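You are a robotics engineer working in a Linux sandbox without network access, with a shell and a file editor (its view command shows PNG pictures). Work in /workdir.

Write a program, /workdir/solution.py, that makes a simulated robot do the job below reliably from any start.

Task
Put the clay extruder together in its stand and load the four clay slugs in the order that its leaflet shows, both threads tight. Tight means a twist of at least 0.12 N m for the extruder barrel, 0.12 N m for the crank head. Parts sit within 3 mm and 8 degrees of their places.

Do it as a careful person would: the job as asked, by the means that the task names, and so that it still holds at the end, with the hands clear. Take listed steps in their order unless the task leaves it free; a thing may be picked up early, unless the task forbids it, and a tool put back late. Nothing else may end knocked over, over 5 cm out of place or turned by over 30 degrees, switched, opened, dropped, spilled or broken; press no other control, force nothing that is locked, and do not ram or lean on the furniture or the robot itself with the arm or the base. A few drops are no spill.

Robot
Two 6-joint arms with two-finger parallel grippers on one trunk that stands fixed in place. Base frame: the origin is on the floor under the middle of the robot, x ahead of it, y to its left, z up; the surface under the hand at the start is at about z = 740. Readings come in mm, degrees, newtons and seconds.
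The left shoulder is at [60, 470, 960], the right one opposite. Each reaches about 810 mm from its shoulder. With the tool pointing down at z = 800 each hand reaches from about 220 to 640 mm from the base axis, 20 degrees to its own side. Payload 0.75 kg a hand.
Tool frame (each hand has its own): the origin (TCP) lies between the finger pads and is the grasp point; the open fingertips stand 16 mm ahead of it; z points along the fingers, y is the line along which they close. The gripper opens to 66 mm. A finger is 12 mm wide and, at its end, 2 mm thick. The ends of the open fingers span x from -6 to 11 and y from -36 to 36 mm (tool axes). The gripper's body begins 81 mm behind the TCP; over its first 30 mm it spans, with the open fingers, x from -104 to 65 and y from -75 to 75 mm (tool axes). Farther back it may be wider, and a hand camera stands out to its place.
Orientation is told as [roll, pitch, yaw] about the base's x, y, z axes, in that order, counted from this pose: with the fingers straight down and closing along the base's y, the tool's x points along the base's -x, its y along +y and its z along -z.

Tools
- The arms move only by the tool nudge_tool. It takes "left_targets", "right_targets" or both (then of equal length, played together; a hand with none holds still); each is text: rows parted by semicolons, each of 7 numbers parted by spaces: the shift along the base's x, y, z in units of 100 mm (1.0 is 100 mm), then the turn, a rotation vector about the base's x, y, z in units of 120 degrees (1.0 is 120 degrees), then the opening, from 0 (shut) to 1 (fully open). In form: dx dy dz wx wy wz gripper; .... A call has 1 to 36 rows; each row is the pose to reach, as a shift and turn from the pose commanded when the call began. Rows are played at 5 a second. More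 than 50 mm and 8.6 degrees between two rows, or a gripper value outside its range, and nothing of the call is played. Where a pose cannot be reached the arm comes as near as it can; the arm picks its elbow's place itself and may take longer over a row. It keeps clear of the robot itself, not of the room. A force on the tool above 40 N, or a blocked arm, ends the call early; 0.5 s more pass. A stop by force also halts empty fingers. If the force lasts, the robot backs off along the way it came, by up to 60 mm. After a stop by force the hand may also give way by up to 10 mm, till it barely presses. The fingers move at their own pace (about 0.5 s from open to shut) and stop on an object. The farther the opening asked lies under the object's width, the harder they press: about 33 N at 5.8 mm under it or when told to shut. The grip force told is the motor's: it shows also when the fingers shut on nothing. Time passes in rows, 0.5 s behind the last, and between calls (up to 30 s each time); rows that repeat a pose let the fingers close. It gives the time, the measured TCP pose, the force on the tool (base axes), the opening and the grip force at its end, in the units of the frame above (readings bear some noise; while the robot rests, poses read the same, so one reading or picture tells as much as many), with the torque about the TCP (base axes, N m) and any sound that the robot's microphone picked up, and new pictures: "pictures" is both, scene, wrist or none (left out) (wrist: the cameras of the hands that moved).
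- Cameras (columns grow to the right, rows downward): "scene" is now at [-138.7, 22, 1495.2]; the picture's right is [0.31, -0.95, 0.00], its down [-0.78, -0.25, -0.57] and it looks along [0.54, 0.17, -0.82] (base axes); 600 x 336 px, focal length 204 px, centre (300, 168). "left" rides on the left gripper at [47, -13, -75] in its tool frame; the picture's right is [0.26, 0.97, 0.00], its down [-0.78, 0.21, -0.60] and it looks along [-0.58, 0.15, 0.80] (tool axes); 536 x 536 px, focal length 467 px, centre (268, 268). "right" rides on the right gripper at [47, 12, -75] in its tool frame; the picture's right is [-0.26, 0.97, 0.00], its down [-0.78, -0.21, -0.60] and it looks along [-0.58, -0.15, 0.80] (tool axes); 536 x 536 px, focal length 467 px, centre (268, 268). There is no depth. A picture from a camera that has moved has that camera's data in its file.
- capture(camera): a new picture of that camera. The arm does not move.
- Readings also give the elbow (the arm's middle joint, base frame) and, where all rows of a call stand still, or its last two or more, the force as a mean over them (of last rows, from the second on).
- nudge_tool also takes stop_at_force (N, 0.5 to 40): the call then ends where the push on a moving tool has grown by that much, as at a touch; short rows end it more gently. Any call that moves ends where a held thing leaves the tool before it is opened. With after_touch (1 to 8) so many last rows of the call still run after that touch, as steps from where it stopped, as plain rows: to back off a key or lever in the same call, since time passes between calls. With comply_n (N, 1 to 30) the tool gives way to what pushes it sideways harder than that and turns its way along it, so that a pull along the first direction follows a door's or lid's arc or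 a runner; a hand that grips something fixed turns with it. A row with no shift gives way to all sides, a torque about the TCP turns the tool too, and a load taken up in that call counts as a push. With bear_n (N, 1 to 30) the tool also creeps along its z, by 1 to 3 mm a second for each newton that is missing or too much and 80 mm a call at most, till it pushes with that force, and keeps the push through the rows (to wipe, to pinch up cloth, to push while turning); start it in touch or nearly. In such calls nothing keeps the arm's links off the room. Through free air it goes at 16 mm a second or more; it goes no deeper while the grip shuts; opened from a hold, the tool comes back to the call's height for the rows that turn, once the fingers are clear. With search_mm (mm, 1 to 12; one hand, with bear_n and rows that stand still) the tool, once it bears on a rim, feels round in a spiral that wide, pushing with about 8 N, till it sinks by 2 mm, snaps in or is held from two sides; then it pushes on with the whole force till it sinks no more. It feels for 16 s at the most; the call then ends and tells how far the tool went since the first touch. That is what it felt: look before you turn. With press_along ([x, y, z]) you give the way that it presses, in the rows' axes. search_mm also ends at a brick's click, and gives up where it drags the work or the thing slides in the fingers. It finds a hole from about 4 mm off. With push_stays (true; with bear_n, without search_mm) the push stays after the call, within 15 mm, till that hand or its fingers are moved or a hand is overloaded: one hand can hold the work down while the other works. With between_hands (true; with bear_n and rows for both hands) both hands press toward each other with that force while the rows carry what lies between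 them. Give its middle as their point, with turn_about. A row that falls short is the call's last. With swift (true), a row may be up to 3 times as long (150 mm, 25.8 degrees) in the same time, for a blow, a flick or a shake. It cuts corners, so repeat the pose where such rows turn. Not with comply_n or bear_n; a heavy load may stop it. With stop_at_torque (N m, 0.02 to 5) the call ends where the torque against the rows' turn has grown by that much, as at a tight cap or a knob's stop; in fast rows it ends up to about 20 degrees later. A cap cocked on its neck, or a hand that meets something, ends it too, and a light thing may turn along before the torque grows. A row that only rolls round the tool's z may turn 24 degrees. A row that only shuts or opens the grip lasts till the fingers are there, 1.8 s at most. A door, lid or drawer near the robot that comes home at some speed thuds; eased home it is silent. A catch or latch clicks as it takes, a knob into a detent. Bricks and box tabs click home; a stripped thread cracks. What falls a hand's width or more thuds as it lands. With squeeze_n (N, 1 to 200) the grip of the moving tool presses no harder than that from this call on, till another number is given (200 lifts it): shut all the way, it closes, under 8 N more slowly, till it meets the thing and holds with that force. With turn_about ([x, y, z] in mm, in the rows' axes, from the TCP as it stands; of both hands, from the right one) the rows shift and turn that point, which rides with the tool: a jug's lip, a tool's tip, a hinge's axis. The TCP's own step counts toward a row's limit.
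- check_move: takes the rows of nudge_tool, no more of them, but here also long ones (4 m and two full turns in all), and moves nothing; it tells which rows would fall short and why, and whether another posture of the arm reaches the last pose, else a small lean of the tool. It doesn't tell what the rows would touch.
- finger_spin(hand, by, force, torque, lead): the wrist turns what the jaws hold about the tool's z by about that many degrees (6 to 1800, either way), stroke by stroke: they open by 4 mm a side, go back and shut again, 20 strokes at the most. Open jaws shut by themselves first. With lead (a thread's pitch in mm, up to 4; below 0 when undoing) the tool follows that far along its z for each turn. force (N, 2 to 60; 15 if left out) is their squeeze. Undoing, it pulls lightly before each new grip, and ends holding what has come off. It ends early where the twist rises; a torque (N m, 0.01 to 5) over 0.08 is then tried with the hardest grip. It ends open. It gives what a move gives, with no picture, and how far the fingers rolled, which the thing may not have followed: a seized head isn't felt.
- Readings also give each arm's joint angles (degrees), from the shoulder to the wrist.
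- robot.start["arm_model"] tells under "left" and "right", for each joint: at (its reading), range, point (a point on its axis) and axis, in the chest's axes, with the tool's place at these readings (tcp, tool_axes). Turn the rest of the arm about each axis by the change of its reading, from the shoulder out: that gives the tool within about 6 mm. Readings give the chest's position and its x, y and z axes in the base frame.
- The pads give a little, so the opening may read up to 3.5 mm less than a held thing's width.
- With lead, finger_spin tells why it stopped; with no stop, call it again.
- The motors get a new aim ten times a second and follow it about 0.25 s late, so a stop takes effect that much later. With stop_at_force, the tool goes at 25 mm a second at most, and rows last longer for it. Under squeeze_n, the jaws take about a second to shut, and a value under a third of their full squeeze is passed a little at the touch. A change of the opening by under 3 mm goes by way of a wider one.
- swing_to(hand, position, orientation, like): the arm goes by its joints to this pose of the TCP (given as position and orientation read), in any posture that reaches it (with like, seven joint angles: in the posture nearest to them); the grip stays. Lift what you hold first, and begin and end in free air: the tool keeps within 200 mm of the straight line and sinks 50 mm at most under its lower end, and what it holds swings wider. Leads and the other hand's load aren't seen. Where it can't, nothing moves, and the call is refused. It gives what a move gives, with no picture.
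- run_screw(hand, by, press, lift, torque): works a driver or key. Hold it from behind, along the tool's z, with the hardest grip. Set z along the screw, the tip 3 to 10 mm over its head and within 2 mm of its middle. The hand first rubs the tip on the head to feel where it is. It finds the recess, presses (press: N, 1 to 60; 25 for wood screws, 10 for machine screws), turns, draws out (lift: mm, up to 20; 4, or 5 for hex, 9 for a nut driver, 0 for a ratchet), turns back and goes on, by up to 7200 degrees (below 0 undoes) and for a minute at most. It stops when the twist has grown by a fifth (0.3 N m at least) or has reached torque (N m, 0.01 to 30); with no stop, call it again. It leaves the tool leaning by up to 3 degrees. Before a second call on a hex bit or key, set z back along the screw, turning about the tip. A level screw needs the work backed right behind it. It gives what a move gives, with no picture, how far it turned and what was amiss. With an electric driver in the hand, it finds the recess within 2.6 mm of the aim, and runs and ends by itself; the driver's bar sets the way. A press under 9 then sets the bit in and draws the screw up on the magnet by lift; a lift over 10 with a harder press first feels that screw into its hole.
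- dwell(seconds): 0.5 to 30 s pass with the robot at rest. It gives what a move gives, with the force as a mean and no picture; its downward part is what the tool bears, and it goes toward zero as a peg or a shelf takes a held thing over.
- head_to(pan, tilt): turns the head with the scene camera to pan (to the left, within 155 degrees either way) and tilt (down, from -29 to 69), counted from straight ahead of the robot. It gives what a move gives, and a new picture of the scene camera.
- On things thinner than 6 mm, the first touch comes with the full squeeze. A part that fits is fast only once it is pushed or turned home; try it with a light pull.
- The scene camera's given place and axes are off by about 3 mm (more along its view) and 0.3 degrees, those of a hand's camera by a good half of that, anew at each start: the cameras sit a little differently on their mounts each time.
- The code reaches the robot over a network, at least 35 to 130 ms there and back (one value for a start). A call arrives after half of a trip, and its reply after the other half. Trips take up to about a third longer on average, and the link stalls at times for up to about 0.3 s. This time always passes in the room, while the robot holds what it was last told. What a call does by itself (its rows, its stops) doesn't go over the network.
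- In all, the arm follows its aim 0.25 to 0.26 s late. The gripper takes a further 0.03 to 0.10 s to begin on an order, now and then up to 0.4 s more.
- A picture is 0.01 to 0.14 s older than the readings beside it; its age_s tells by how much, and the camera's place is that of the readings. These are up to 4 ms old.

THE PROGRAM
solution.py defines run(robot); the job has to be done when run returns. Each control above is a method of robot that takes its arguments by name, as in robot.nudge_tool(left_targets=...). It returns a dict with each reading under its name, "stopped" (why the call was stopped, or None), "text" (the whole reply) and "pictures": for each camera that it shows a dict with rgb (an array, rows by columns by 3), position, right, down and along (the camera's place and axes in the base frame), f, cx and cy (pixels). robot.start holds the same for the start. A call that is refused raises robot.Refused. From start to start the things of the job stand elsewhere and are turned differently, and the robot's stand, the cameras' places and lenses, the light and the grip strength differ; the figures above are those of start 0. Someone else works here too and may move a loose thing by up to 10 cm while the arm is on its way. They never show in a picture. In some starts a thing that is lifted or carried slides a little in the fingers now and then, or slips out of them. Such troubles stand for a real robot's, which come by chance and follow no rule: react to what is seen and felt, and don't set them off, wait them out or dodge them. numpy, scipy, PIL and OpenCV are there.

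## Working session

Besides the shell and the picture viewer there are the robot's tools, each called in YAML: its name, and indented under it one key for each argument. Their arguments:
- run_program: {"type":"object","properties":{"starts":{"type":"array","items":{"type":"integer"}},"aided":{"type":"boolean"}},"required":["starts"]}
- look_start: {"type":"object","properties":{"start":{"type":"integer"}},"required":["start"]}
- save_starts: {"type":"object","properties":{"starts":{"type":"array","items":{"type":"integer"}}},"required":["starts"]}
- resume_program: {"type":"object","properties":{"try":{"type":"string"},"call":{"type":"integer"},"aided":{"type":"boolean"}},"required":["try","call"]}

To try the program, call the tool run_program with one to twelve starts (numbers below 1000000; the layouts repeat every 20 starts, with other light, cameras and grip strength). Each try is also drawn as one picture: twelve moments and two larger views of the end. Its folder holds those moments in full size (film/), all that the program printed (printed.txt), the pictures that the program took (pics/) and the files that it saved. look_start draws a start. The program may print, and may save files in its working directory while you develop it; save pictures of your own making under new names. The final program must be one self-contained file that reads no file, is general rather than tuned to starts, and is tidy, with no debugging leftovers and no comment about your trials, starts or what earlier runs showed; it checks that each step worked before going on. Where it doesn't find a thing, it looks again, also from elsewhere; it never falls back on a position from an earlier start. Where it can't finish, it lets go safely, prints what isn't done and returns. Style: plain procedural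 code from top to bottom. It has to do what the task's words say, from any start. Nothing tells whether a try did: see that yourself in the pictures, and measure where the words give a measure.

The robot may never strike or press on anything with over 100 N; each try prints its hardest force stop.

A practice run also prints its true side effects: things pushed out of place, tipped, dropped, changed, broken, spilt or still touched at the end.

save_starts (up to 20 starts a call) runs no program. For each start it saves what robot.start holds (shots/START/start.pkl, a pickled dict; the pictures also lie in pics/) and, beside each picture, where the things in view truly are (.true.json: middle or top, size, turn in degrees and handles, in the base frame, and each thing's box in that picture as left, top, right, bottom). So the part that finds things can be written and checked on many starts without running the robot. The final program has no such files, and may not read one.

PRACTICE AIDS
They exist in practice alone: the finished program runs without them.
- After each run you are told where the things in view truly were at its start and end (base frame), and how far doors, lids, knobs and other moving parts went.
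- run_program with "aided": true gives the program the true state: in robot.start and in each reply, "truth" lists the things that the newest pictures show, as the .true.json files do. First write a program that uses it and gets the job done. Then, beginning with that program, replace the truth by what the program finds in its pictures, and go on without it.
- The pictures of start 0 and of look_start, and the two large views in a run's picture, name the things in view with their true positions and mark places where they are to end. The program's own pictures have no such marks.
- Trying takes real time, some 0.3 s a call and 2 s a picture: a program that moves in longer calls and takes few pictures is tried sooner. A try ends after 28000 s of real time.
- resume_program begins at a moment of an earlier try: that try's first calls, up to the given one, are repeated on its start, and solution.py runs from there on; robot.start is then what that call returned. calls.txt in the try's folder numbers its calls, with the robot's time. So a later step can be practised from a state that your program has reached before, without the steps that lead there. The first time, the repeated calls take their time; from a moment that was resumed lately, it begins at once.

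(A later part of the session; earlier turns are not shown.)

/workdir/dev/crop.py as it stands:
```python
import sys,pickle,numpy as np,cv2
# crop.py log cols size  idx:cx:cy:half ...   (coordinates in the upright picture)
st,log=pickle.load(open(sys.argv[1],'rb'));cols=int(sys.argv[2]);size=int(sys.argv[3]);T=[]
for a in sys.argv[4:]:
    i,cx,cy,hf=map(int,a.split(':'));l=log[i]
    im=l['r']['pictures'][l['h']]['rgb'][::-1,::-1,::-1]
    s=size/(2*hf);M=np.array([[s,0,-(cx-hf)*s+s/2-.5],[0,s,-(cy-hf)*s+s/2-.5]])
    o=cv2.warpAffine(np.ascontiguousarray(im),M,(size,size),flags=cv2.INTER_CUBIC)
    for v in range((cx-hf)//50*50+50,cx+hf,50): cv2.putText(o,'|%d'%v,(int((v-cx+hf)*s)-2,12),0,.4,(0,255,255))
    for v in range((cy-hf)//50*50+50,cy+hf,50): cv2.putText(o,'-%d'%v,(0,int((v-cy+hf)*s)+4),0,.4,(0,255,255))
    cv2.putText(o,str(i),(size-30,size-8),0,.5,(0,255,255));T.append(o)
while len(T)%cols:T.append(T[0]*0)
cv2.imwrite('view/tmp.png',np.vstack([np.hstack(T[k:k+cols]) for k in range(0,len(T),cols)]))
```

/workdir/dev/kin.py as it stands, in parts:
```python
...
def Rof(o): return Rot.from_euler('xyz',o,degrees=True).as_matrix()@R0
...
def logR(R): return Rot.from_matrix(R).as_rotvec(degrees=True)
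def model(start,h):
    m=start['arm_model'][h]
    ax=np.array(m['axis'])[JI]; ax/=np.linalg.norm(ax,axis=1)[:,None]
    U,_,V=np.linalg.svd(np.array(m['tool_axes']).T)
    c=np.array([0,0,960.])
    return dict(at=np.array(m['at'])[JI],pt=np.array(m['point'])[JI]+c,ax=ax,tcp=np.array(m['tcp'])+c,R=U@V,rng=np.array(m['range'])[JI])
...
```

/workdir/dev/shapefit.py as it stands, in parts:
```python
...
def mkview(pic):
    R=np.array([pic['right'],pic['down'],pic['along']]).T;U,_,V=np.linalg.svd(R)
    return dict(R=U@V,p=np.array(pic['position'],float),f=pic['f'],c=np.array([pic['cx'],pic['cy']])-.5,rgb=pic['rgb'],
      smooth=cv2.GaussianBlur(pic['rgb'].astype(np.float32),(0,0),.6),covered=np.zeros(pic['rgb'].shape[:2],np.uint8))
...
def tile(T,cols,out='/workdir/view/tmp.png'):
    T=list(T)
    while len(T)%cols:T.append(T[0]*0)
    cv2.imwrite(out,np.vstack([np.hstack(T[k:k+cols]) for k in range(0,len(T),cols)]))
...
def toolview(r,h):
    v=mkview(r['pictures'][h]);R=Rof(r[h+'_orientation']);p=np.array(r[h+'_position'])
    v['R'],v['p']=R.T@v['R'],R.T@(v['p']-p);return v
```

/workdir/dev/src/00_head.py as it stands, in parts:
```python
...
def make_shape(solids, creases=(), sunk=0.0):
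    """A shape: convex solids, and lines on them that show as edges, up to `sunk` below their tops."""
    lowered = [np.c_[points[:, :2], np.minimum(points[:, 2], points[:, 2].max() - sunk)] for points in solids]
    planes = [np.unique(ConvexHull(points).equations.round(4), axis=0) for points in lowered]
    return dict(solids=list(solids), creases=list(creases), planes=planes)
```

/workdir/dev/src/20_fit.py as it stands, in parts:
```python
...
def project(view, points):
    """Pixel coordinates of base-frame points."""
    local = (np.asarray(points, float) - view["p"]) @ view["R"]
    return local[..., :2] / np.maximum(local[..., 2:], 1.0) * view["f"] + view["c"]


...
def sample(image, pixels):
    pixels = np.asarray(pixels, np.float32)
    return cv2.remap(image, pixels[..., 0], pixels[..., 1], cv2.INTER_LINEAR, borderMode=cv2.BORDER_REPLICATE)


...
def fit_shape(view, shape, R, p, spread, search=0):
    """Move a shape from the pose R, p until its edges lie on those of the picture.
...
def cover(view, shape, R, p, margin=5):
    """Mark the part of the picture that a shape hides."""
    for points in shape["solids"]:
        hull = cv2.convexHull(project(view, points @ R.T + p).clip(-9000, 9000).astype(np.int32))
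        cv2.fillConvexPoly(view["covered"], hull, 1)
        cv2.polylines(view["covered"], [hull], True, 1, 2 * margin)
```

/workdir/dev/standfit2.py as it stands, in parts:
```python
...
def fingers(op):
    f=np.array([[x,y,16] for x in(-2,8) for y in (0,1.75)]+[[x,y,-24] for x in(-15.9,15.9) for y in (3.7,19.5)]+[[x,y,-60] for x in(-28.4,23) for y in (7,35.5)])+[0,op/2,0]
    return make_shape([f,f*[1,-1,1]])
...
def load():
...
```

```bash
cd /workdir; cat > dev/an3.py <<'E'
from kin import *
import json,re
st,log=pickle.load(open('runs/006_start0/log.pkl','rb'))
def truth(s):
    th={}
    for c in ['scene','left','right']:
        for t in json.load(open(f'shots/{s}/pics/000_{c}.true.json'))['things']: th[t['name']]=t
    return th
def mint(h,P):
    S=np.array([60,470 if h=='left' else -470,960]);d=np.array(P)-S;r=np.hypot(*d[:2])
    for t in range(0,80):
        if np.hypot(r-199.7*np.sin(np.radians(t)),d[2]+199.7*np.cos(np.radians(t)))<588: return t
    return 99
for s in range(20):
    th=truth(s);S=th['extruder stand']['centre'];out=[]
    for n,zg,zi in [('extruder nozzle',767,810),('die disc',770,820),('extruder barrel',810,870),('purple clay slug',765,895),('white clay slug',765,895),('pink clay slug',765,895),('black clay slug',765,895),('extruder piston',765,895),('crank head',825,955)]:
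        if n not in th: out.append('    ?     ');continue
        P=th[n]['centre']
        b=min((max(mint(h,[*P[:2],zg]),mint(h,[*S[:2],zi])),h[0],mint(h,[*P[:2],zg])) for h in('left','right'))
        out.append('%s %s%2d(%2d)'%(n.split()[-1][:3],b[1],b[0],min(mint(h,[*P[:2],zg]) for h in('left','right'))))
    print('%2d'%s,S[:2],'L',mint('left',[*S[:2],850]),mint('left',[*S[:2],945]),'R',mint('right',[*S[:2],850]),mint('right',[*S[:2],945]),' '.join(out))
print({n for s in range(20) for n in truth(s) if 'pist' in n})
X=[];Y=[]
m=model(st,'right')
for l in log[16:71]:
    r=l['r'];X.append(np.r_[np.array(r['right_position'])-l['pc'],logR(Rof(r['right_orientation'])@l['Rc'].T),1]);Y.append(np.r_[r['right_force'],r['right_torque']])
X=np.array(X);Y=np.array(Y);np.set_printoptions(precision=2,suppress=True)
print(np.linalg.lstsq(X[:,[0,1,2,6]],Y,rcond=None)[0].T)
print(np.c_[X[::4,:3],Y[::4]])
E
python3 dev/an3.py
```

```text
 0 [425.0, -15.0] L 8 14 R 1 8 noz l22(22) dis r 0( 0) bar r 2( 0) slu r 4( 0) slu l10( 0)     ?      slu l10( 0)     ?      hea l15( 0)
 1 [425.0, -15.0] L 8 14 R 1 8 noz r13(13) dis r 0( 0) bar r 6( 0) slu r 4( 0) slu l10( 0) slu l10( 0) slu r 4( 0)     ?      hea l15( 0)
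 2 [475.0, 85.0] L 0 3 R 33 38 noz l 0( 0) dis r32(11) bar r34( 0) slu l 0( 0) slu l 0( 0) slu l 0( 0) slu l 0( 0)     ?      hea l 4( 0)
 3 [475.0, -15.0] L 17 23 R 10 17 noz r30(30) dis r 9( 0) bar r11( 0)     ?      slu l40(40)     ?          ?          ?      hea l24( 0)
 4 [425.0, 85.0] L 0 0 R 24 30 noz l 0( 0) dis r23( 0) bar l 0( 0) slu l 0( 0) slu l 0( 0) slu l18(18) slu l 0( 0)     ?      hea l 0( 0)
 5 [425.0, 35.0] L 0 3 R 12 19 noz l22(22) dis l11( 0) bar l 0( 0) slu l 0( 0) slu r15( 0) slu l 0( 0) slu l 0( 0)     ?      hea r19( 0)
 6 [475.0, 35.0] L 6 13 R 21 27 noz r20( 0) dis r20( 0) bar l 7( 0) slu l 9( 0) slu l 9( 0) slu r23(12) slu l 9( 0)     ?      hea l13( 0)
 7 [425.0, 135.0] L 0 0 R 38 43 noz l 0( 0) dis l 6( 0) bar l30( 1) slu l 0( 0) slu l 0( 0) slu l 3( 3) slu l 0( 0)     ?      hea l 0( 0)
 8 [375.0, -15.0] L 0 6 R 0 0 noz r 0( 0) dis r 0( 0) bar l 1( 0) slu r 0( 0)     ?      slu r 0( 0) slu l 2( 0)     ?      hea l 7( 0)
 9 [425.0, 85.0] L 0 0 R 24 30 noz l 2( 2) dis r23(22) bar l 0( 0)     ?      slu l 0( 0) slu l 0( 0)     ?          ?      hea l 0( 0)
10 [425.0, 85.0] L 0 0 R 24 30 noz l22(22) dis l17( 0) bar l 0( 0) slu l 0( 0)     ?      slu l 0( 0) slu l 0( 0)     ?      hea l 0( 0)
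11 [375.0, -65.0] L 12 18 R 0 0 noz r 0( 0) dis r 0( 0) bar l13( 0) slu r 0( 0)     ?      slu r 7( 0)     ?          ?      hea l19( 6)
12 [375.0, 85.0] L 0 0 R 17 23 noz r16( 0)     ?      bar l11(10)     ?          ?      slu l 0( 0)     ?          ?      hea l 0( 0)
13 [425.0, 85.0] L 0 0 R 24 30 noz r23( 0) dis l 0( 0) bar r25(20) slu l15(15) slu l 0( 0) slu l23( 0) slu l 0( 0)     ?      hea l 0( 0)
14 [425.0, -15.0] L 8 14 R 1 8 noz r 0( 0) dis r 0( 0) bar r 2( 0) slu l10( 0)     ?      slu r 4( 0) slu l10( 0)     ?      hea r 9( 0)
15 [425.0, -115.0] L 32 37 R 0 0 noz r 4( 0)     ?      bar r 0( 0) slu r 0( 0) slu r 5( 5)     ?      slu r20(20)     ?      hea r20( 0)
16 [475.0, 85.0] L 0 3 R 33 38 noz r32(26) dis r32( 0) bar l 0( 0) slu l23(23)     ?      slu l 0( 0) slu l15(15)     ?      hea l 4( 0)
17 [425.0, -15.0] L 8 14 R 1 8 noz r 0( 0) dis r 0( 0) bar r 5( 5) slu r10(10) slu l10( 0) slu r 4( 0) slu l10( 0)     ?      hea l15( 0)
18 [475.0, 35.0] L 6 13 R 21 27 noz r20( 0) dis r34(34) bar r22( 0) slu l 9( 0) slu l 9( 0)     ?      slu l 9( 0)     ?      hea l13( 0)
19 [425.0, 85.0] L 0 0 R 24 30 noz r23(12) dis r23( 0) bar l18( 0) slu l 0( 0) slu l 5( 0)     ?      slu l 0( 0)     ?      hea l 0( 0)
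{'brass piston'}
[[ 1.91  1.91 -0.21  6.99]
 [ 1.27  2.99 -0.11  8.98]
 [ 0.19  0.23  0.44  3.31]
 [ 0.02 -0.1  -0.02 -0.34]
 [ 0.02  0.03  0.02  0.24]
 [ 0.01 -0.   -0.   -0.  ]]
[[ -3.9   -2.8  -13.2   -6.1   -6.    -4.2    0.17  -0.16   0.02]
 [ -3.1   -2.2  -11.7   -3.3   -3.1   -2.9    0.12  -0.14   0.02]
 [ -2.9   -1.7  -11.    -1.    -2.    -3.4    0.09  -0.14   0.  ]
 [ -2.6   -1.8   -4.5    6.1   10.     1.2   -0.28   0.16   0.  ]
 [ -1.1   -2.    -1.3    3.     4.4    2.5   -0.32   0.21   0.  ]
 [ -1.1   -2.6   -0.9    2.2    2.6    2.2   -0.27   0.27  -0.03]
 [  0.3   -1.3    1.6    3.6    4.3    3.9   -0.26   0.28  -0.01]
 [  0.2   -2.8    1.5    2.9    2.9    3.2   -0.21   0.27  -0.04]
 [  0.1   -1.6    4.1    3.6    3.8    5.4   -0.24   0.27  -0.01]
 [ -0.6   -2.2    4.8   -0.6   -1.1    4.3   -0.17   0.21  -0.02]
 [ -0.6   -2.4    0.3   -4.4   -6.3    2.2    0.15  -0.03   0.01]
 [ -1.1   -2.9   -3.5   -2.9   -5.3    0.2    0.28  -0.15   0.  ]
 [ -1.9   -3.9   -7.3   -4.4   -6.    -1.2    0.26  -0.15   0.05]
 [ -3.2   -4.5  -11.1   -4.4   -5.2   -2.8    0.23  -0.17   0.03]]
```

```bash
cd /workdir; cat > dev/an4.py <<'E'
from shapefit import *
import json
def truth(s):
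    th={}
    for c in ['scene','left','right']:
        for t in json.load(open(f'shots/{s}/pics/000_{c}.true.json'))['things']: th[t['name']]=t
    return th
T=[]
for run,i in(('006_start0',93),('005_start11',70)):
    st,log=pickle.load(open(f'runs/{run}/log.pkl','rb'));im=log[i]['r']['pictures']['scene']['rgb'][...,::-1]
    T.append(cv2.resize(im[70:230,180:420],(780,520),interpolation=cv2.INTER_CUBIC))
for s in (3,7,12,18):
    st=pickle.load(open(f'shots/{s}/start.pkl','rb'));v=mkview(st['pictures']['scene']);u=project(v,truth(s)['extruder stand']['centre']).astype(int)
    T.append(cv2.resize(v['rgb'][u[1]-90:u[1]+70,u[0]-120:u[0]+120,::-1],(780,520),interpolation=cv2.INTER_CUBIC))
tile(T,2)
for s in range(20):
    st=pickle.load(open(f'shots/{s}/start.pkl','rb'));v=mkview(st['pictures']['scene']);S=np.array(truth(s)['extruder stand']['centre'])
    g=np.array([[S[0]+x,S[1]+y,740] for x in range(-150,-60,10) for y in range(-100,100,10)]);tb=np.median(sample(v['smooth'],project(v,g)[None])[0],0)
    pl=np.median(sample(v['smooth'],project(v,np.array([[S[0]+x,S[1]+y,754] for x in (-45,-35) for y in(-60,-45,45,60)]))[None])[0],0)
    print(s,round(v['f']),tb.round(),pl.round(),(pl/tb).round(2))
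E
python3 dev/an4.py
```

```text
0 204 [158. 179. 158.] [108. 135. 126.] [0.68 0.76 0.8 ]
1 201 [141. 165. 146.] [ 99. 127. 118.] [0.7  0.77 0.81]
2 273 [113. 132. 118.] [ 86. 108. 104.] [0.76 0.82 0.88]
3 231 [106. 125. 117.] [75. 95. 96.] [0.71 0.76 0.82]
4 278 [136. 158. 143.] [103. 132. 128.] [0.76 0.84 0.9 ]
5 238 [118. 137. 127.] [ 84. 108. 107.] [0.71 0.79 0.84]
6 250 [150. 173. 158.] [120. 152. 148.] [0.8  0.88 0.94]
7 269 [124. 136. 116.] [ 85. 103.  93.] [0.69 0.75 0.8 ]
8 262 [117. 134. 119.] [ 91. 113. 108.] [0.77 0.84 0.91]
9 259 [139. 154. 133.] [103. 126. 115.] [0.74 0.82 0.86]
10 240 [123. 139. 122.] [ 89. 109. 103.] [0.72 0.79 0.85]
11 240 [119. 143. 127.] [ 90. 118. 111.] [0.76 0.83 0.88]
12 207 [123. 140. 122.] [ 99. 123. 116.] [0.81 0.88 0.95]
13 238 [120. 139. 121.] [100. 127. 119.] [0.83 0.91 0.99]
14 228 [108. 116.  96.] [ 87. 103.  92.] [0.81 0.89 0.95]
15 238 [123. 140. 122.] [ 88. 108. 102.] [0.71 0.78 0.84]
16 203 [124. 142. 126.] [ 87. 105. 100.] [0.7  0.74 0.79]
17 200 [105. 127. 113.] [ 76. 101.  97.] [0.72 0.79 0.86]
18 216 [118. 137. 118.] [ 86. 109. 101.] [0.73 0.79 0.86]
19 256 [149. 165. 144.] [111. 136. 125.] [0.74 0.82 0.87]
```

View /workdir/view/tmp.png

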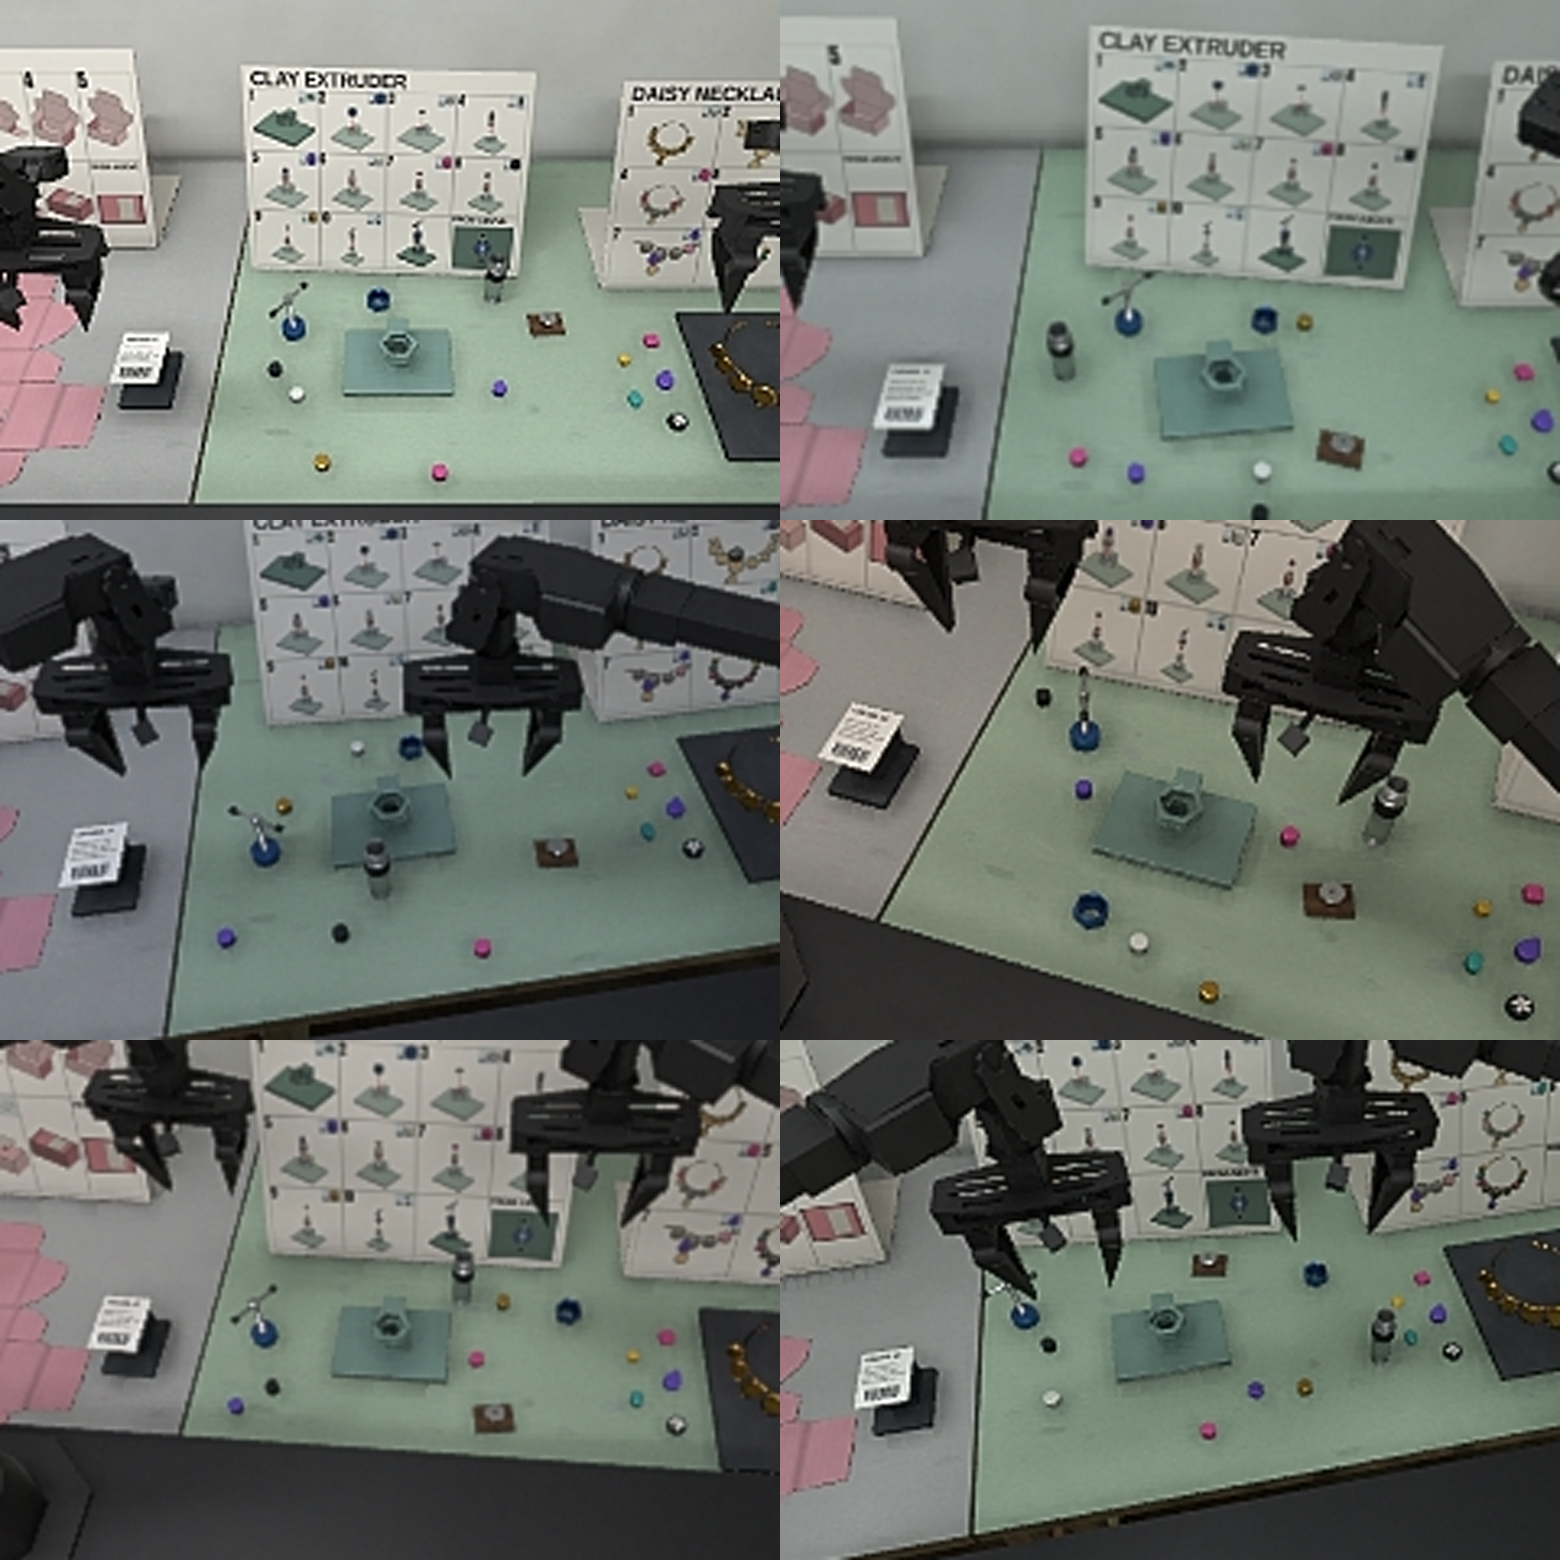

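```bash
cd /workdir; cat > dev/an5.py <<'E'
from standfit2 import *
T=[]
def fing2(op):
    f=np.array([[x,y,16] for x in(-2,8) for y in (0,1.75)]+[[x,y,-24] for x in(-15.9,15.9) for y in (3.7,19.5)]+[[x,y,-60] for x in(-28.4,23) for y in (7,35.5)])+[0,op/2,0]
    b=np.array([[15.9,3.7,-24],[15.9,19.5,-24],[-15.9,3.7,-24],[-15.9,19.5,-24]]+[[x,y,-70] for x in(-30,30) for y in (4,40)]+[[27,y,-45] for y in (5,28)])+[0,op/2,0]
    return make_shape([f,f*[1,-1,1],b,b*[1,-1,1]])
for run,h,ids in(('006_start0','right',(87,88,89,90,91)),('005_start11','left',(64,65,66,67,68))):
    st,log=pickle.load(open(f'runs/{run}/log.pkl','rb'))
    r=log[ids[0]]['r'];v=toolview(r,h);v['covered'][330:]=1
    f=fit_shape(v,fingers(r[h+'_opening']),np.eye(3),np.zeros(3),np.array([1.7,1.7,1.7,.17,.17,.17]),20);print(f['p'])
    for i in ids[1:]:
        r=log[i]['r'];v=toolview(r,h);cover(v,fingers(r[h+'_opening']),f['R'],f['p'],1)
        im=(255*(v['rgb']/255.)**.6).astype(np.uint8);c=v['covered'];im[cv2.morphologyEx(c,cv2.MORPH_GRADIENT,np.ones((2,2)))>0]=(255,0,0)
        T.append(cv2.resize(im[::-1,::-1,::-1],(400,400),interpolation=cv2.INTER_AREA));print(r[h+'_opening'])
tile(T,4)
E
python3 dev/an5.py
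```

```text
[0.1  1.07 0.88]
50.1
33.2
16.9
0.0
[ 0.25 -0.66  1.87]
50.3
32.8
16.8
0.1
```

View /workdir/view/tmp.png

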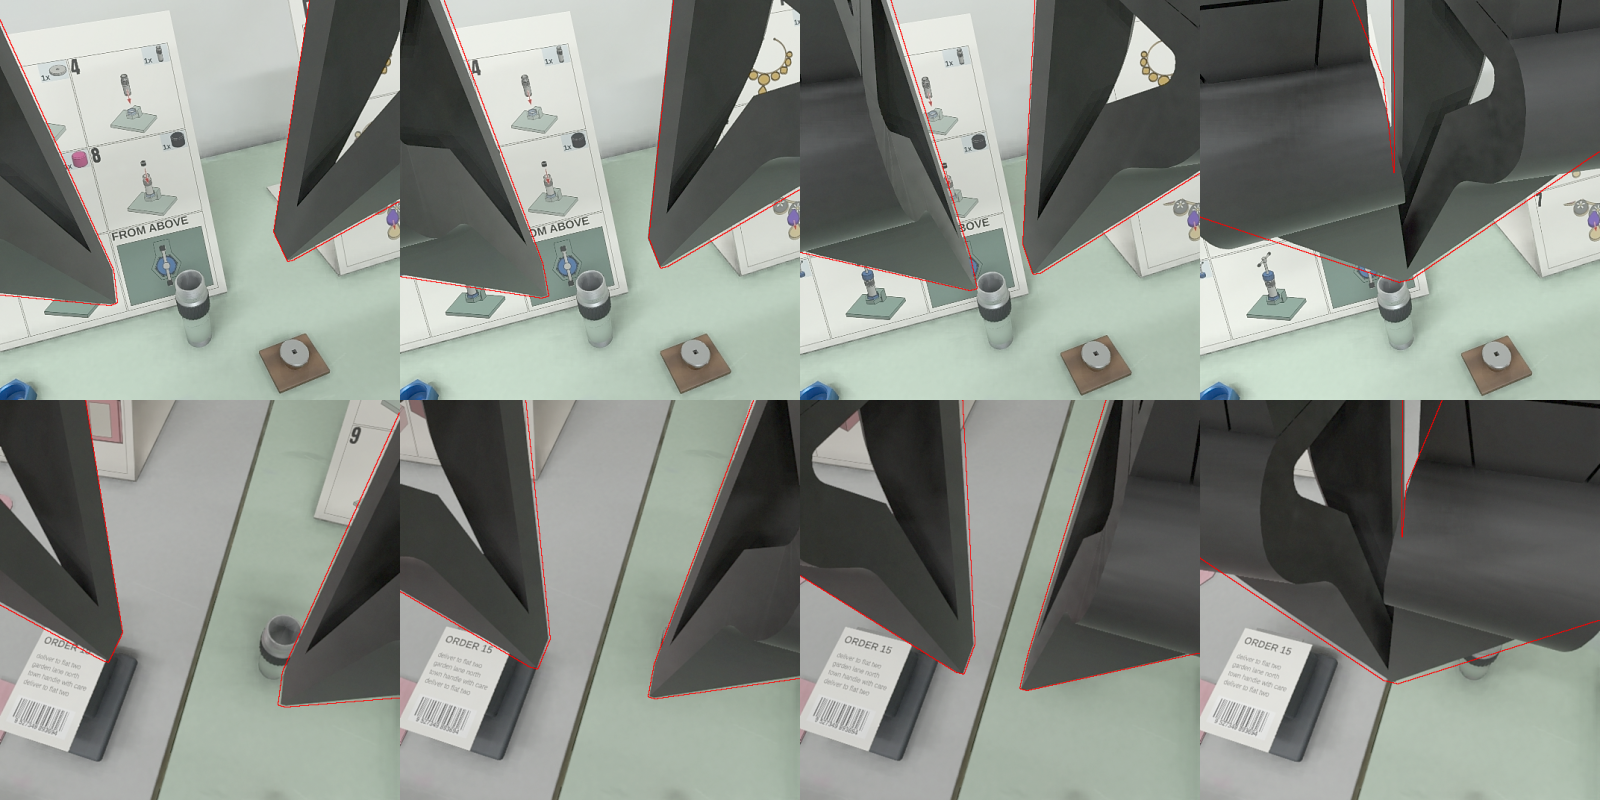

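```bash
cd /workdir; cat > dev/an6.py <<'E'
from shapefit import *
import json,collections
def truth(s):
    th={}
    for c in ['scene','left','right']:
        for t in json.load(open(f'shots/{s}/pics/000_{c}.true.json'))['things']: th[t['name']]=t
    return th
C=collections.defaultdict(list)
for s in range(20):
    st=pickle.load(open(f'shots/{s}/start.pkl','rb'));v=mkview(st['pictures']['scene']);th=truth(s);S=np.array(th['extruder stand']['centre'])
    g=np.array([[S[0]+x,S[1]+y,740] for x in range(-150,-60,10) for y in range(-100,100,10)]);tb=np.median(sample(v['smooth'],project(v,g)[None])[0],0)
    for t in json.load(open(f'shots/{s}/pics/000_scene.true.json'))['things']:
        n=t['name'];P=np.array(t['centre'],float)
        if n=='extruder barrel':P[2]=800;P[0]-=12
        elif n=='crank head':P[2]=750;P[0]-=10
        elif n=='die rest':P[2]=744;P[0]-=12
        elif not any(k in n for k in('slug','piston','nozzle','die','stone')):continue
        g=np.array([P+[x,y,0] for x in range(-8,9,2) for y in range(-8,9,2)]);c=np.log((sample(v['smooth'],project(v,g)[None])[0]+8)/(tb+8))
        f=np.c_[c[:,0]-c[:,1],c[:,2]-c[:,1],c.mean(1)]
        k=np.argsort(-np.linalg.norm(f,axis=1))[:10];C[n].append(f[k].mean(0))
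for n,c in sorted(C.items()): c=np.array(c);print(n.ljust(28),len(c),np.median(c,0),np.percentile(c,15,0),np.percentile(c,85,0))
print([(truth(s)['extruder leaflet']['centre'],truth(s)['extruder leaflet']['yaw']) for s in range(20)])
print([truth(s).get('brass piston',{}).get('size') for s in range(20)])
E
python3 dev/an6.py; python3 dev/crop.py runs/005_start11/log.pkl 2 700 52:350:130:180 31:380:500:60
```

```text
black clay slug              16 [-0.05  0.03 -1.45] [-0.09 -0.02 -1.54] [ 0.01  0.08 -1.24]
brass piston                 18 [ 0.21 -0.47 -0.65] [ 0.17 -0.56 -0.79] [ 0.26 -0.37 -0.47]
crank head                   20 [-0.45  0.44 -0.97] [-0.5   0.42 -1.09] [-0.4   0.45 -0.89]
die disc                     18 [ 0.18  0.01 -0.53] [ 0.14 -0.03 -0.8 ] [ 0.27  0.04 -0.38]
die rest                     18 [ 0.31 -0.08 -0.99] [ 0.28 -0.11 -1.06] [ 0.33 -0.06 -0.91]
extruder barrel              20 [-0.    0.04 -1.46] [-0.04  0.02 -1.66] [ 0.02  0.07 -1.17]
extruder nozzle              20 [-0.51  0.62 -1.48] [-0.6   0.5  -1.59] [-0.37  0.68 -1.29]
oval teal stone              14 [-0.47  0.06 -0.46] [-0.56  0.05 -0.53] [-0.38  0.08 -0.32]
pink clay slug               15 [ 0.8   0.5  -0.35] [ 0.7   0.43 -0.6 ] [ 0.86  0.55 -0.22]
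purple clay slug             17 [ 0.24  0.73 -0.6 ] [ 0.2   0.64 -0.71] [ 0.28  0.8  -0.45]
purple teardrop stone        9 [ 0.33  0.84 -0.4 ] [ 0.32  0.83 -0.46] [ 0.36  0.9  -0.33]
round yellow stone           10 [ 0.2  -0.46 -0.28] [ 0.19 -0.61 -0.5 ] [ 0.25 -0.4  -0.11]
small daisy stone            14 [ 0.03  0.03 -0.93] [-0.02  0.02 -1.1 ] [ 0.06  0.06 -0.62]
square pink stone            5 [ 0.81  0.49 -0.33] [ 0.77  0.46 -0.49] [ 0.86  0.53 -0.29]
white clay slug              14 [0.09 0.08 0.22] [ 0.07  0.06 -0.17] [0.1  0.09 0.33]Traceback (most recent call last):
  File "/workdir/dev/an6.py", line 22, in <module>
    print([(truth(s)['extruder leaflet']['centre'],truth(s)['extruder leaflet']['yaw']) for s in range(20)])
            ~~~~~~~~^^^^^^^^^^^^^^^^^^^^
KeyError: 'extruder leaflet'
```

View /workdir/view/tmp.png

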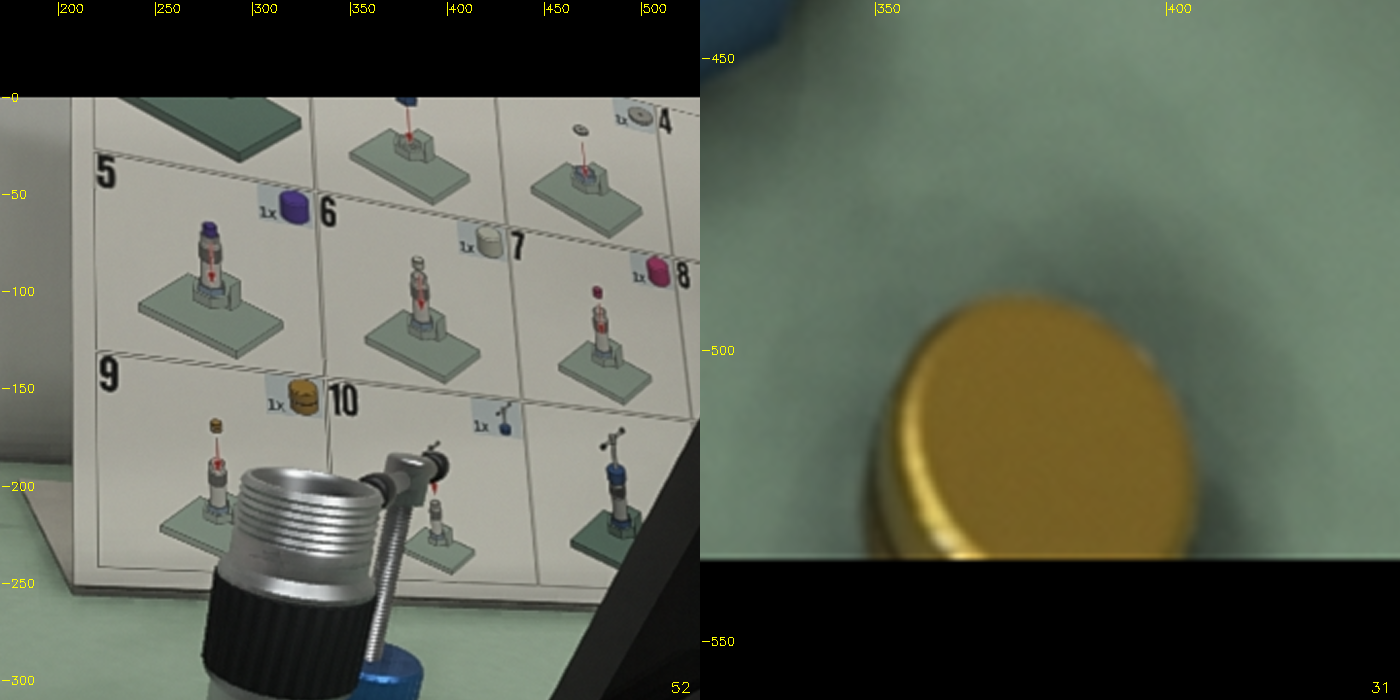

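```bash
cd /workdir; cat > dev/src/00_head.py <<'E'
"""Put the clay extruder together in its stand, load the slugs, and tighten both threads.

Lengths are in mm and angles in degrees. A pose is a rotation matrix R and a position p.
The arms are soft and their readings are off, so every target is measured with the hand's own
camera, by fitting the known shapes to its picture, and the hand is then steered to it in small steps.
"""
import itertools

import cv2
import numpy as np
from scipy.spatial import ConvexHull
from scipy.spatial.transform import Rotation

TABLE = 740.0
UP = np.array([0.0, 0.0, 1.0])
DOWN = np.diag([-1.0, 1.0, -1.0])


class Trouble(Exception):
    """A step did not work."""


# ---------------------------------------------------------------- geometry

def turn(vector):
    """The rotation matrix of a rotation vector."""
    return cv2.Rodrigues(np.radians(np.asarray(vector, float)))[0]


def turn_of(matrix):
    """The rotation vector of a rotation matrix."""
    return Rotation.from_matrix(matrix).as_rotvec(degrees=True)


def heading(vector):
    return np.degrees(np.arctan2(vector[1], vector[0]))


def lean(R):
    """The angle between a frame's z axis and the vertical."""
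    return np.degrees(np.arccos(np.clip(R[2, 2], -1, 1)))


def wrapped(angle, period=360.0):
    return (angle + period / 2) % period - period / 2


def pointing(yaw, tilt):
    """A tool orientation: fingers down, swung forward by tilt, then turned about the vertical by yaw."""
    return turn(UP * yaw) @ turn([0, -tilt, 0]) @ DOWN


def loop(radius, z, sides=36):
    """A closed level polygon round the z axis; with six sides, its flats face along x."""
    angles = (np.arange(sides + 1) + 0.5) * 2 * np.pi / sides
    radius = radius / np.cos(np.pi / sides) if sides == 6 else radius
    return np.c_[radius * np.cos(angles), radius * np.sin(angles), np.full(sides + 1, float(z))]


def lathe(profile, sides=36):
    """The corners of a convex solid with this profile of (radius, height) pairs."""
    return np.vstack([loop(radius, z, sides)[:-1] for radius, z in profile])


def cylinder(radius, low, high, bevel=0.0, sides=36):
    """The corners of an upright cylinder or prism with bevelled ends."""
    return lathe([(radius - bevel, low), (radius, low + bevel), (radius, high - bevel), (radius - bevel, high)], sides)


def box(low, high, bevel=0.0):
    """The corners of a box with bevelled edges."""
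    signs = np.array(list(itertools.product((-1, 1), repeat=3)))
    middle, half = (np.array(high) + low) / 2, (np.array(high) - low) / 2
    return np.vstack([middle + signs * (half - bevel + bevel * axis) for axis in np.eye(3)])


def make_shape(solids, creases=(), sunk=0.0):
    """A shape: convex solids, and lines on them that show as edges, up to `sunk` below their tops."""
    lowered = [np.c_[points[:, :2], np.minimum(points[:, 2], points[:, 2].max() - sunk)] for points in solids]
    planes = [np.unique(ConvexHull(points).equations.round(4), axis=0) for points in lowered]
    return dict(solids=list(solids), creases=list(creases), planes=planes)


def raised(shape, z):
    return dict(solids=[points + UP * z for points in shape["solids"]],
                creases=[points + UP * z for points in shape["creases"]],
                planes=[np.c_[planes[:, :3], planes[:, 3] - planes[:, 2] * z] for planes in shape["planes"]])


def joined(shapes):
    return {key: [item for shape in shapes for item in shape[key]] for key in ("solids", "creases", "planes")}
E
cat > dev/src/30_arm.py <<'E'


# ---------------------------------------------------------------- the arms

JOINT_AXES = np.eye(3)[[2, 1, 1, 0, 1, 0]]
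LINK_TO_TOOL = np.array([[0.0, 0.0, 1.0], [0.0, 1.0, 0.0], [-1.0, 0.0, 0.0]])
FULL_OPENING = 66.0


def new_arm(start, side):
    model = start["arm_model"][side]
    shoulder, elbow, wrist, tool = (np.array(point) for point in
                                    (model["point"][1], model["point"][3], model["point"][5], model["tcp"]))
    lengths = np.linalg.norm([elbow - shoulder, wrist - elbow, tool - wrist], axis=1)
    arm = dict(side=side, shoulder=shoulder + start["chest position"], lengths=lengths, offsets=np.zeros(6),
               asked=FULL_OPENING, camera=None, load=None)
    take_readings(arm, start)
    arm["aim"] = DOWN, arm["read"][1]
    return arm


def take_readings(arm, reply):
    side = arm["side"]
    R = Rotation.from_euler("xyz", reply[side + "_orientation"], degrees=True).as_matrix() @ DOWN
    arm.update(read=(R, np.array(reply[side + "_position"])), opening=reply[side + "_opening"], reply=reply)


def forward(arm, angles):
    """The tool's pose at these joint angles, and how it changes with each of them."""
    upper, fore, hand = arm["lengths"]
    R, p, axes, points = np.eye(3), arm["shoulder"], [], []
    for angle, axis, length in zip(angles, JOINT_AXES, (0, upper, fore, 0, hand, 0)):
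        axes.append(R @ axis)
        points.append(p)
        R = R @ turn(axis * angle)
        p = p + R[:, 0] * length
    return R @ LINK_TO_TOOL, p, np.vstack([np.radians(np.cross(axes, p - points)).T, np.transpose(axes)])


def inverse(arm, R, p):
    """The joint angles for a pose, elbow up: swing, shoulder, elbow, forearm roll, wrist, hand roll."""
    upper, fore, hand = arm["lengths"]
    wrist = p - hand * R[:, 2] - arm["shoulder"]
    reach = np.linalg.norm(wrist)
    cosines = [(a * a + reach ** 2 - b * b) / (2 * a * reach) for a, b in ((upper, fore), (fore, upper))]
    at_shoulder, at_wrist = np.degrees(np.arccos(np.clip(cosines, -1, 1)))
    rise = np.degrees(np.arcsin(wrist[2] / reach))
    rest = turn([0, rise - at_wrist, 0]) @ turn(-UP * heading(wrist)) @ R @ LINK_TO_TOOL.T
    return np.array([heading(wrist), -rise - at_shoulder, at_shoulder + at_wrist, heading([-rest[2, 0], rest[1, 0]]),
                     np.degrees(np.arccos(np.clip(rest[0, 0], -1, 1))), heading([rest[0, 2], rest[0, 1]])])


def slack(arm, R, p):
    """By how many degrees a pose keeps off a stretched elbow, a straight wrist and the joints' limits."""
    _, shoulder, elbow, forearm, wrist, hand = inverse(arm, R, p)
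    return min(-12 - shoulder, elbow - 20, 150 - elbow, 85 - abs(forearm), wrist - 18, 120 - wrist, 168 - abs(hand))


def error_at(arm, R, p):
    """How far the tool truly lies from this reading: a shift and a rotation vector."""
    error = forward(arm, inverse(arm, R, p))[2] @ arm["offsets"]
    return error[:3], error[3:]


def tool_pose(arm):
    """The tool's true pose, as far as the calibration tells it."""
    R, p = arm["read"]
    shift, twist = error_at(arm, R, p)
    return turn(twist) @ R, p + shift


def reading_for(arm, R, p):
    shift, twist = error_at(arm, R, p)
    return turn(-twist) @ R, p - shift


def play(job, arm, poses, opening=None, **options):
    """Command the tool through these poses, one a row. Gives why the robot stopped, or None."""
    arm["asked"] = arm["asked"] if opening is None else min(opening, FULL_OPENING)
    for first in range(0, len(poses), 36):
        R_aim, p_aim = arm["aim"]
        rows = [[*(p - p_aim) / 100, *turn_of(R @ R_aim.T) / 120, arm["asked"] / FULL_OPENING]
                for R, p in poses[first:first + 36]]
        targets = {arm["side"] + "_targets": "; ".join(" ".join(f"{value:.6f}" for value in row) for row in rows)}
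        reply = job["robot"].nudge_tool(**targets, **options)
        take_readings(arm, reply)
        if reply["stopped"] or "out of reach" in reply["text"]:
            arm["aim"] = arm["read"]
            return reply["stopped"] or "out of reach"
        arm["aim"] = poses[first + len(rows) - 1]
    return None


def move(job, arm, poses, opening=None, **options):
    """Play poses where nothing should stop the arm."""
    stopped = play(job, arm, poses, opening, **options)
    if stopped:
        raise Trouble(f"the {arm['side']} arm was stopped: {stopped}")


def spaced(pose_at, step):
    """Poses along a way from 0 to 1, eased at both ends, at most `step` mm and 8 degrees apart."""
    count = 1
    while True:
        shares = np.linspace(0, 1, count + 1)
        poses = [pose_at(share) for share in 0.4 * shares + 0.6 * shares ** 2 * (3 - 2 * shares)]
        longest = max(max(np.linalg.norm(q - p) / step, np.linalg.norm(turn_of(S @ R.T)) / 8)
                      for (R, p), (S, q) in zip(poses, poses[1:]))
        if longest <= 1:
            return poses[1:]
        count = int(count * longest) + 1


def straight(start, end, step=30.0):
    twist = turn_of(end[0] @ start[0].T)
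    return spaced(lambda share: (turn(twist * share) @ start[0], start[1] + (end[1] - start[1]) * share), step)


def by_joints(arm, start, end, step=45.0):
    first, last = inverse(arm, *start), inverse(arm, *end)
    return spaced(lambda share: forward(arm, first + (last - first) * share)[:2], step)


def shift_by(job, arm, shift, step=30.0, **options):
    R, p = arm["aim"]
    move(job, arm, straight((R, p), (R, p + shift), step), **options)


def steer(job, arm, R, p, near=0.5, level=1.0, point=np.zeros(3), tries=12):
    """Nudge the command until the tool has got to the pose, despite sag and friction.

    A point of the tool's frame has to come within `near` sideways and `level` in height.
    Gives the sideways distance that is left.
    """
    for remaining in range(tries, -1, -1):
        R_now, p_now = tool_pose(arm)
        miss, twist = p + R @ point - p_now - R_now @ point, turn_of(R @ R_now.T)
        aside = np.linalg.norm(miss[:2])
        if not remaining or (aside < near and abs(miss[2]) < level and np.linalg.norm(twist) < max(near, 0.8)):
            return aside
        if abs(miss[2]) < level / 2:
            miss[2] = 0
        R_aim, p_aim = arm["aim"]
        R_next = turn(twist) @ R_aim
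        move(job, arm, straight(arm["aim"], (R_next, p_aim + miss + (R_aim - R_next) @ point), 12.0))
E
cat > dev/build.py <<'E'
import sys,glob
src=''.join(open(f).read() for f in sorted(glob.glob('/workdir/dev/src/*.py')))
for extra in sys.argv[1:]: src+='\n\n'+open(extra).read()
open('/workdir/solution.py','w').write(src)
compile(src,'solution.py','exec');print(len(src.splitlines()),'lines')
E
cat > dev/e_survey.py <<'E'
import pickle,time
def run(robot):
    job=dict(robot=robot);arms=[new_arm(robot.start,s) for s in('left','right')];t=time.time()
    for arm in arms:
        goal=(pointing(0,0),np.array([330,arm['shoulder'][1],1000.]))
        move(job,arm,by_joints(arm,arm['aim'],goal))
    out=[]
    for pan,tilt in((0,45),(0,58)): out.append(robot.head_to(pan=pan,tilt=tilt))
    pickle.dump((robot.start,out),open('log.pkl','wb'));print(time.time()-t,t)
E
python3 dev/build.py dev/e_survey.py; python3 - <<'E'
import pickle,sys,numpy as np
sys.path.insert(0,'.');import solution as S
st,log=pickle.load(open('runs/006_start0/log.pkl','rb'));np.set_printoptions(precision=2,suppress=True)
for side in('left','right'):
  arm=S.new_arm(st,side);print(arm['lengths'],arm['shoulder'])
  for l in log[1:60:14]:
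    S.take_readings(arm,l['r']);q=S.inverse(arm,*arm['read']);R,p,J=S.forward(arm,q);print(q,l['r'][side+'_joint angles'],np.abs(R-arm['read'][0]).max().round(5),p-arm['read'][1])
E
```

```text
382 lines
[305.89 300.   199.71] [ 59.9 469.9 960.2]
[-30.26 -91.98 105.29  -0.03  77.95 -30.15] [30.3, -13.2, 0.0, 116.5, 0.0, 78.0, 30.1] 0.0 [-0. -0.  0.]
[-30.13 -92.45 105.57  -0.06  77.77 -30.11] [30.2, -13.7, 0.0, 116.8, 0.1, 77.9, 30.1] 0.0 [ 0. -0.  0.]
[-30.11 -92.62 105.56  -0.09  77.82 -30.08] [30.1, -13.9, 0.0, 116.8, 0.1, 77.8, 30.1] 0.0 [ 0. -0.  0.]
[-30.13 -92.79 105.58  -0.08  77.74 -30.12] [30.1, -14.1, 0.0, 116.8, 0.1, 77.8, 30.1] 0.0 [0. 0. 0.]
[-30.11 -92.89 105.64  -0.12  77.65 -30.08] [30.1, -14.1, 0.0, 116.8, 0.1, 77.8, 30.0] 0.0 [ 0. -0.  0.]
[305.85 300.   199.72] [  59.9 -470.1  960.2]
[ 64.14 -37.29  38.14  -0.26  89.92  64.14] [64.1, 41.4, 0.0, 49.4, -0.2, 89.9, 64.0] 0.0 [0. 0. 0.]
[ 56.28 -33.65  59.36  -6.74  57.33  39.41] [56.3, 45.1, 0.0, 70.7, -6.7, 57.3, 39.3] 0.0 [0. 0. 0.]
[ 52.25 -34.68  56.4   -2.61  57.63  13.43] [52.2, 44.1, 0.0, 67.6, -2.6, 57.7, 13.4] 0.0 [-0. -0.  0.]
[ 51.93 -35.1   56.69  -2.4   57.51  13.19] [51.9, 43.6, 0.0, 68.0, -2.4, 57.5, 13.2] 0.0 [0. 0. 0.]
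[ 52.04 -34.45  57.33  -2.49  56.12  13.4 ] [52.1, 44.3, 0.0, 68.5, -2.5, 56.2, 13.3] 0.0 [-0. -0.  0.]
```

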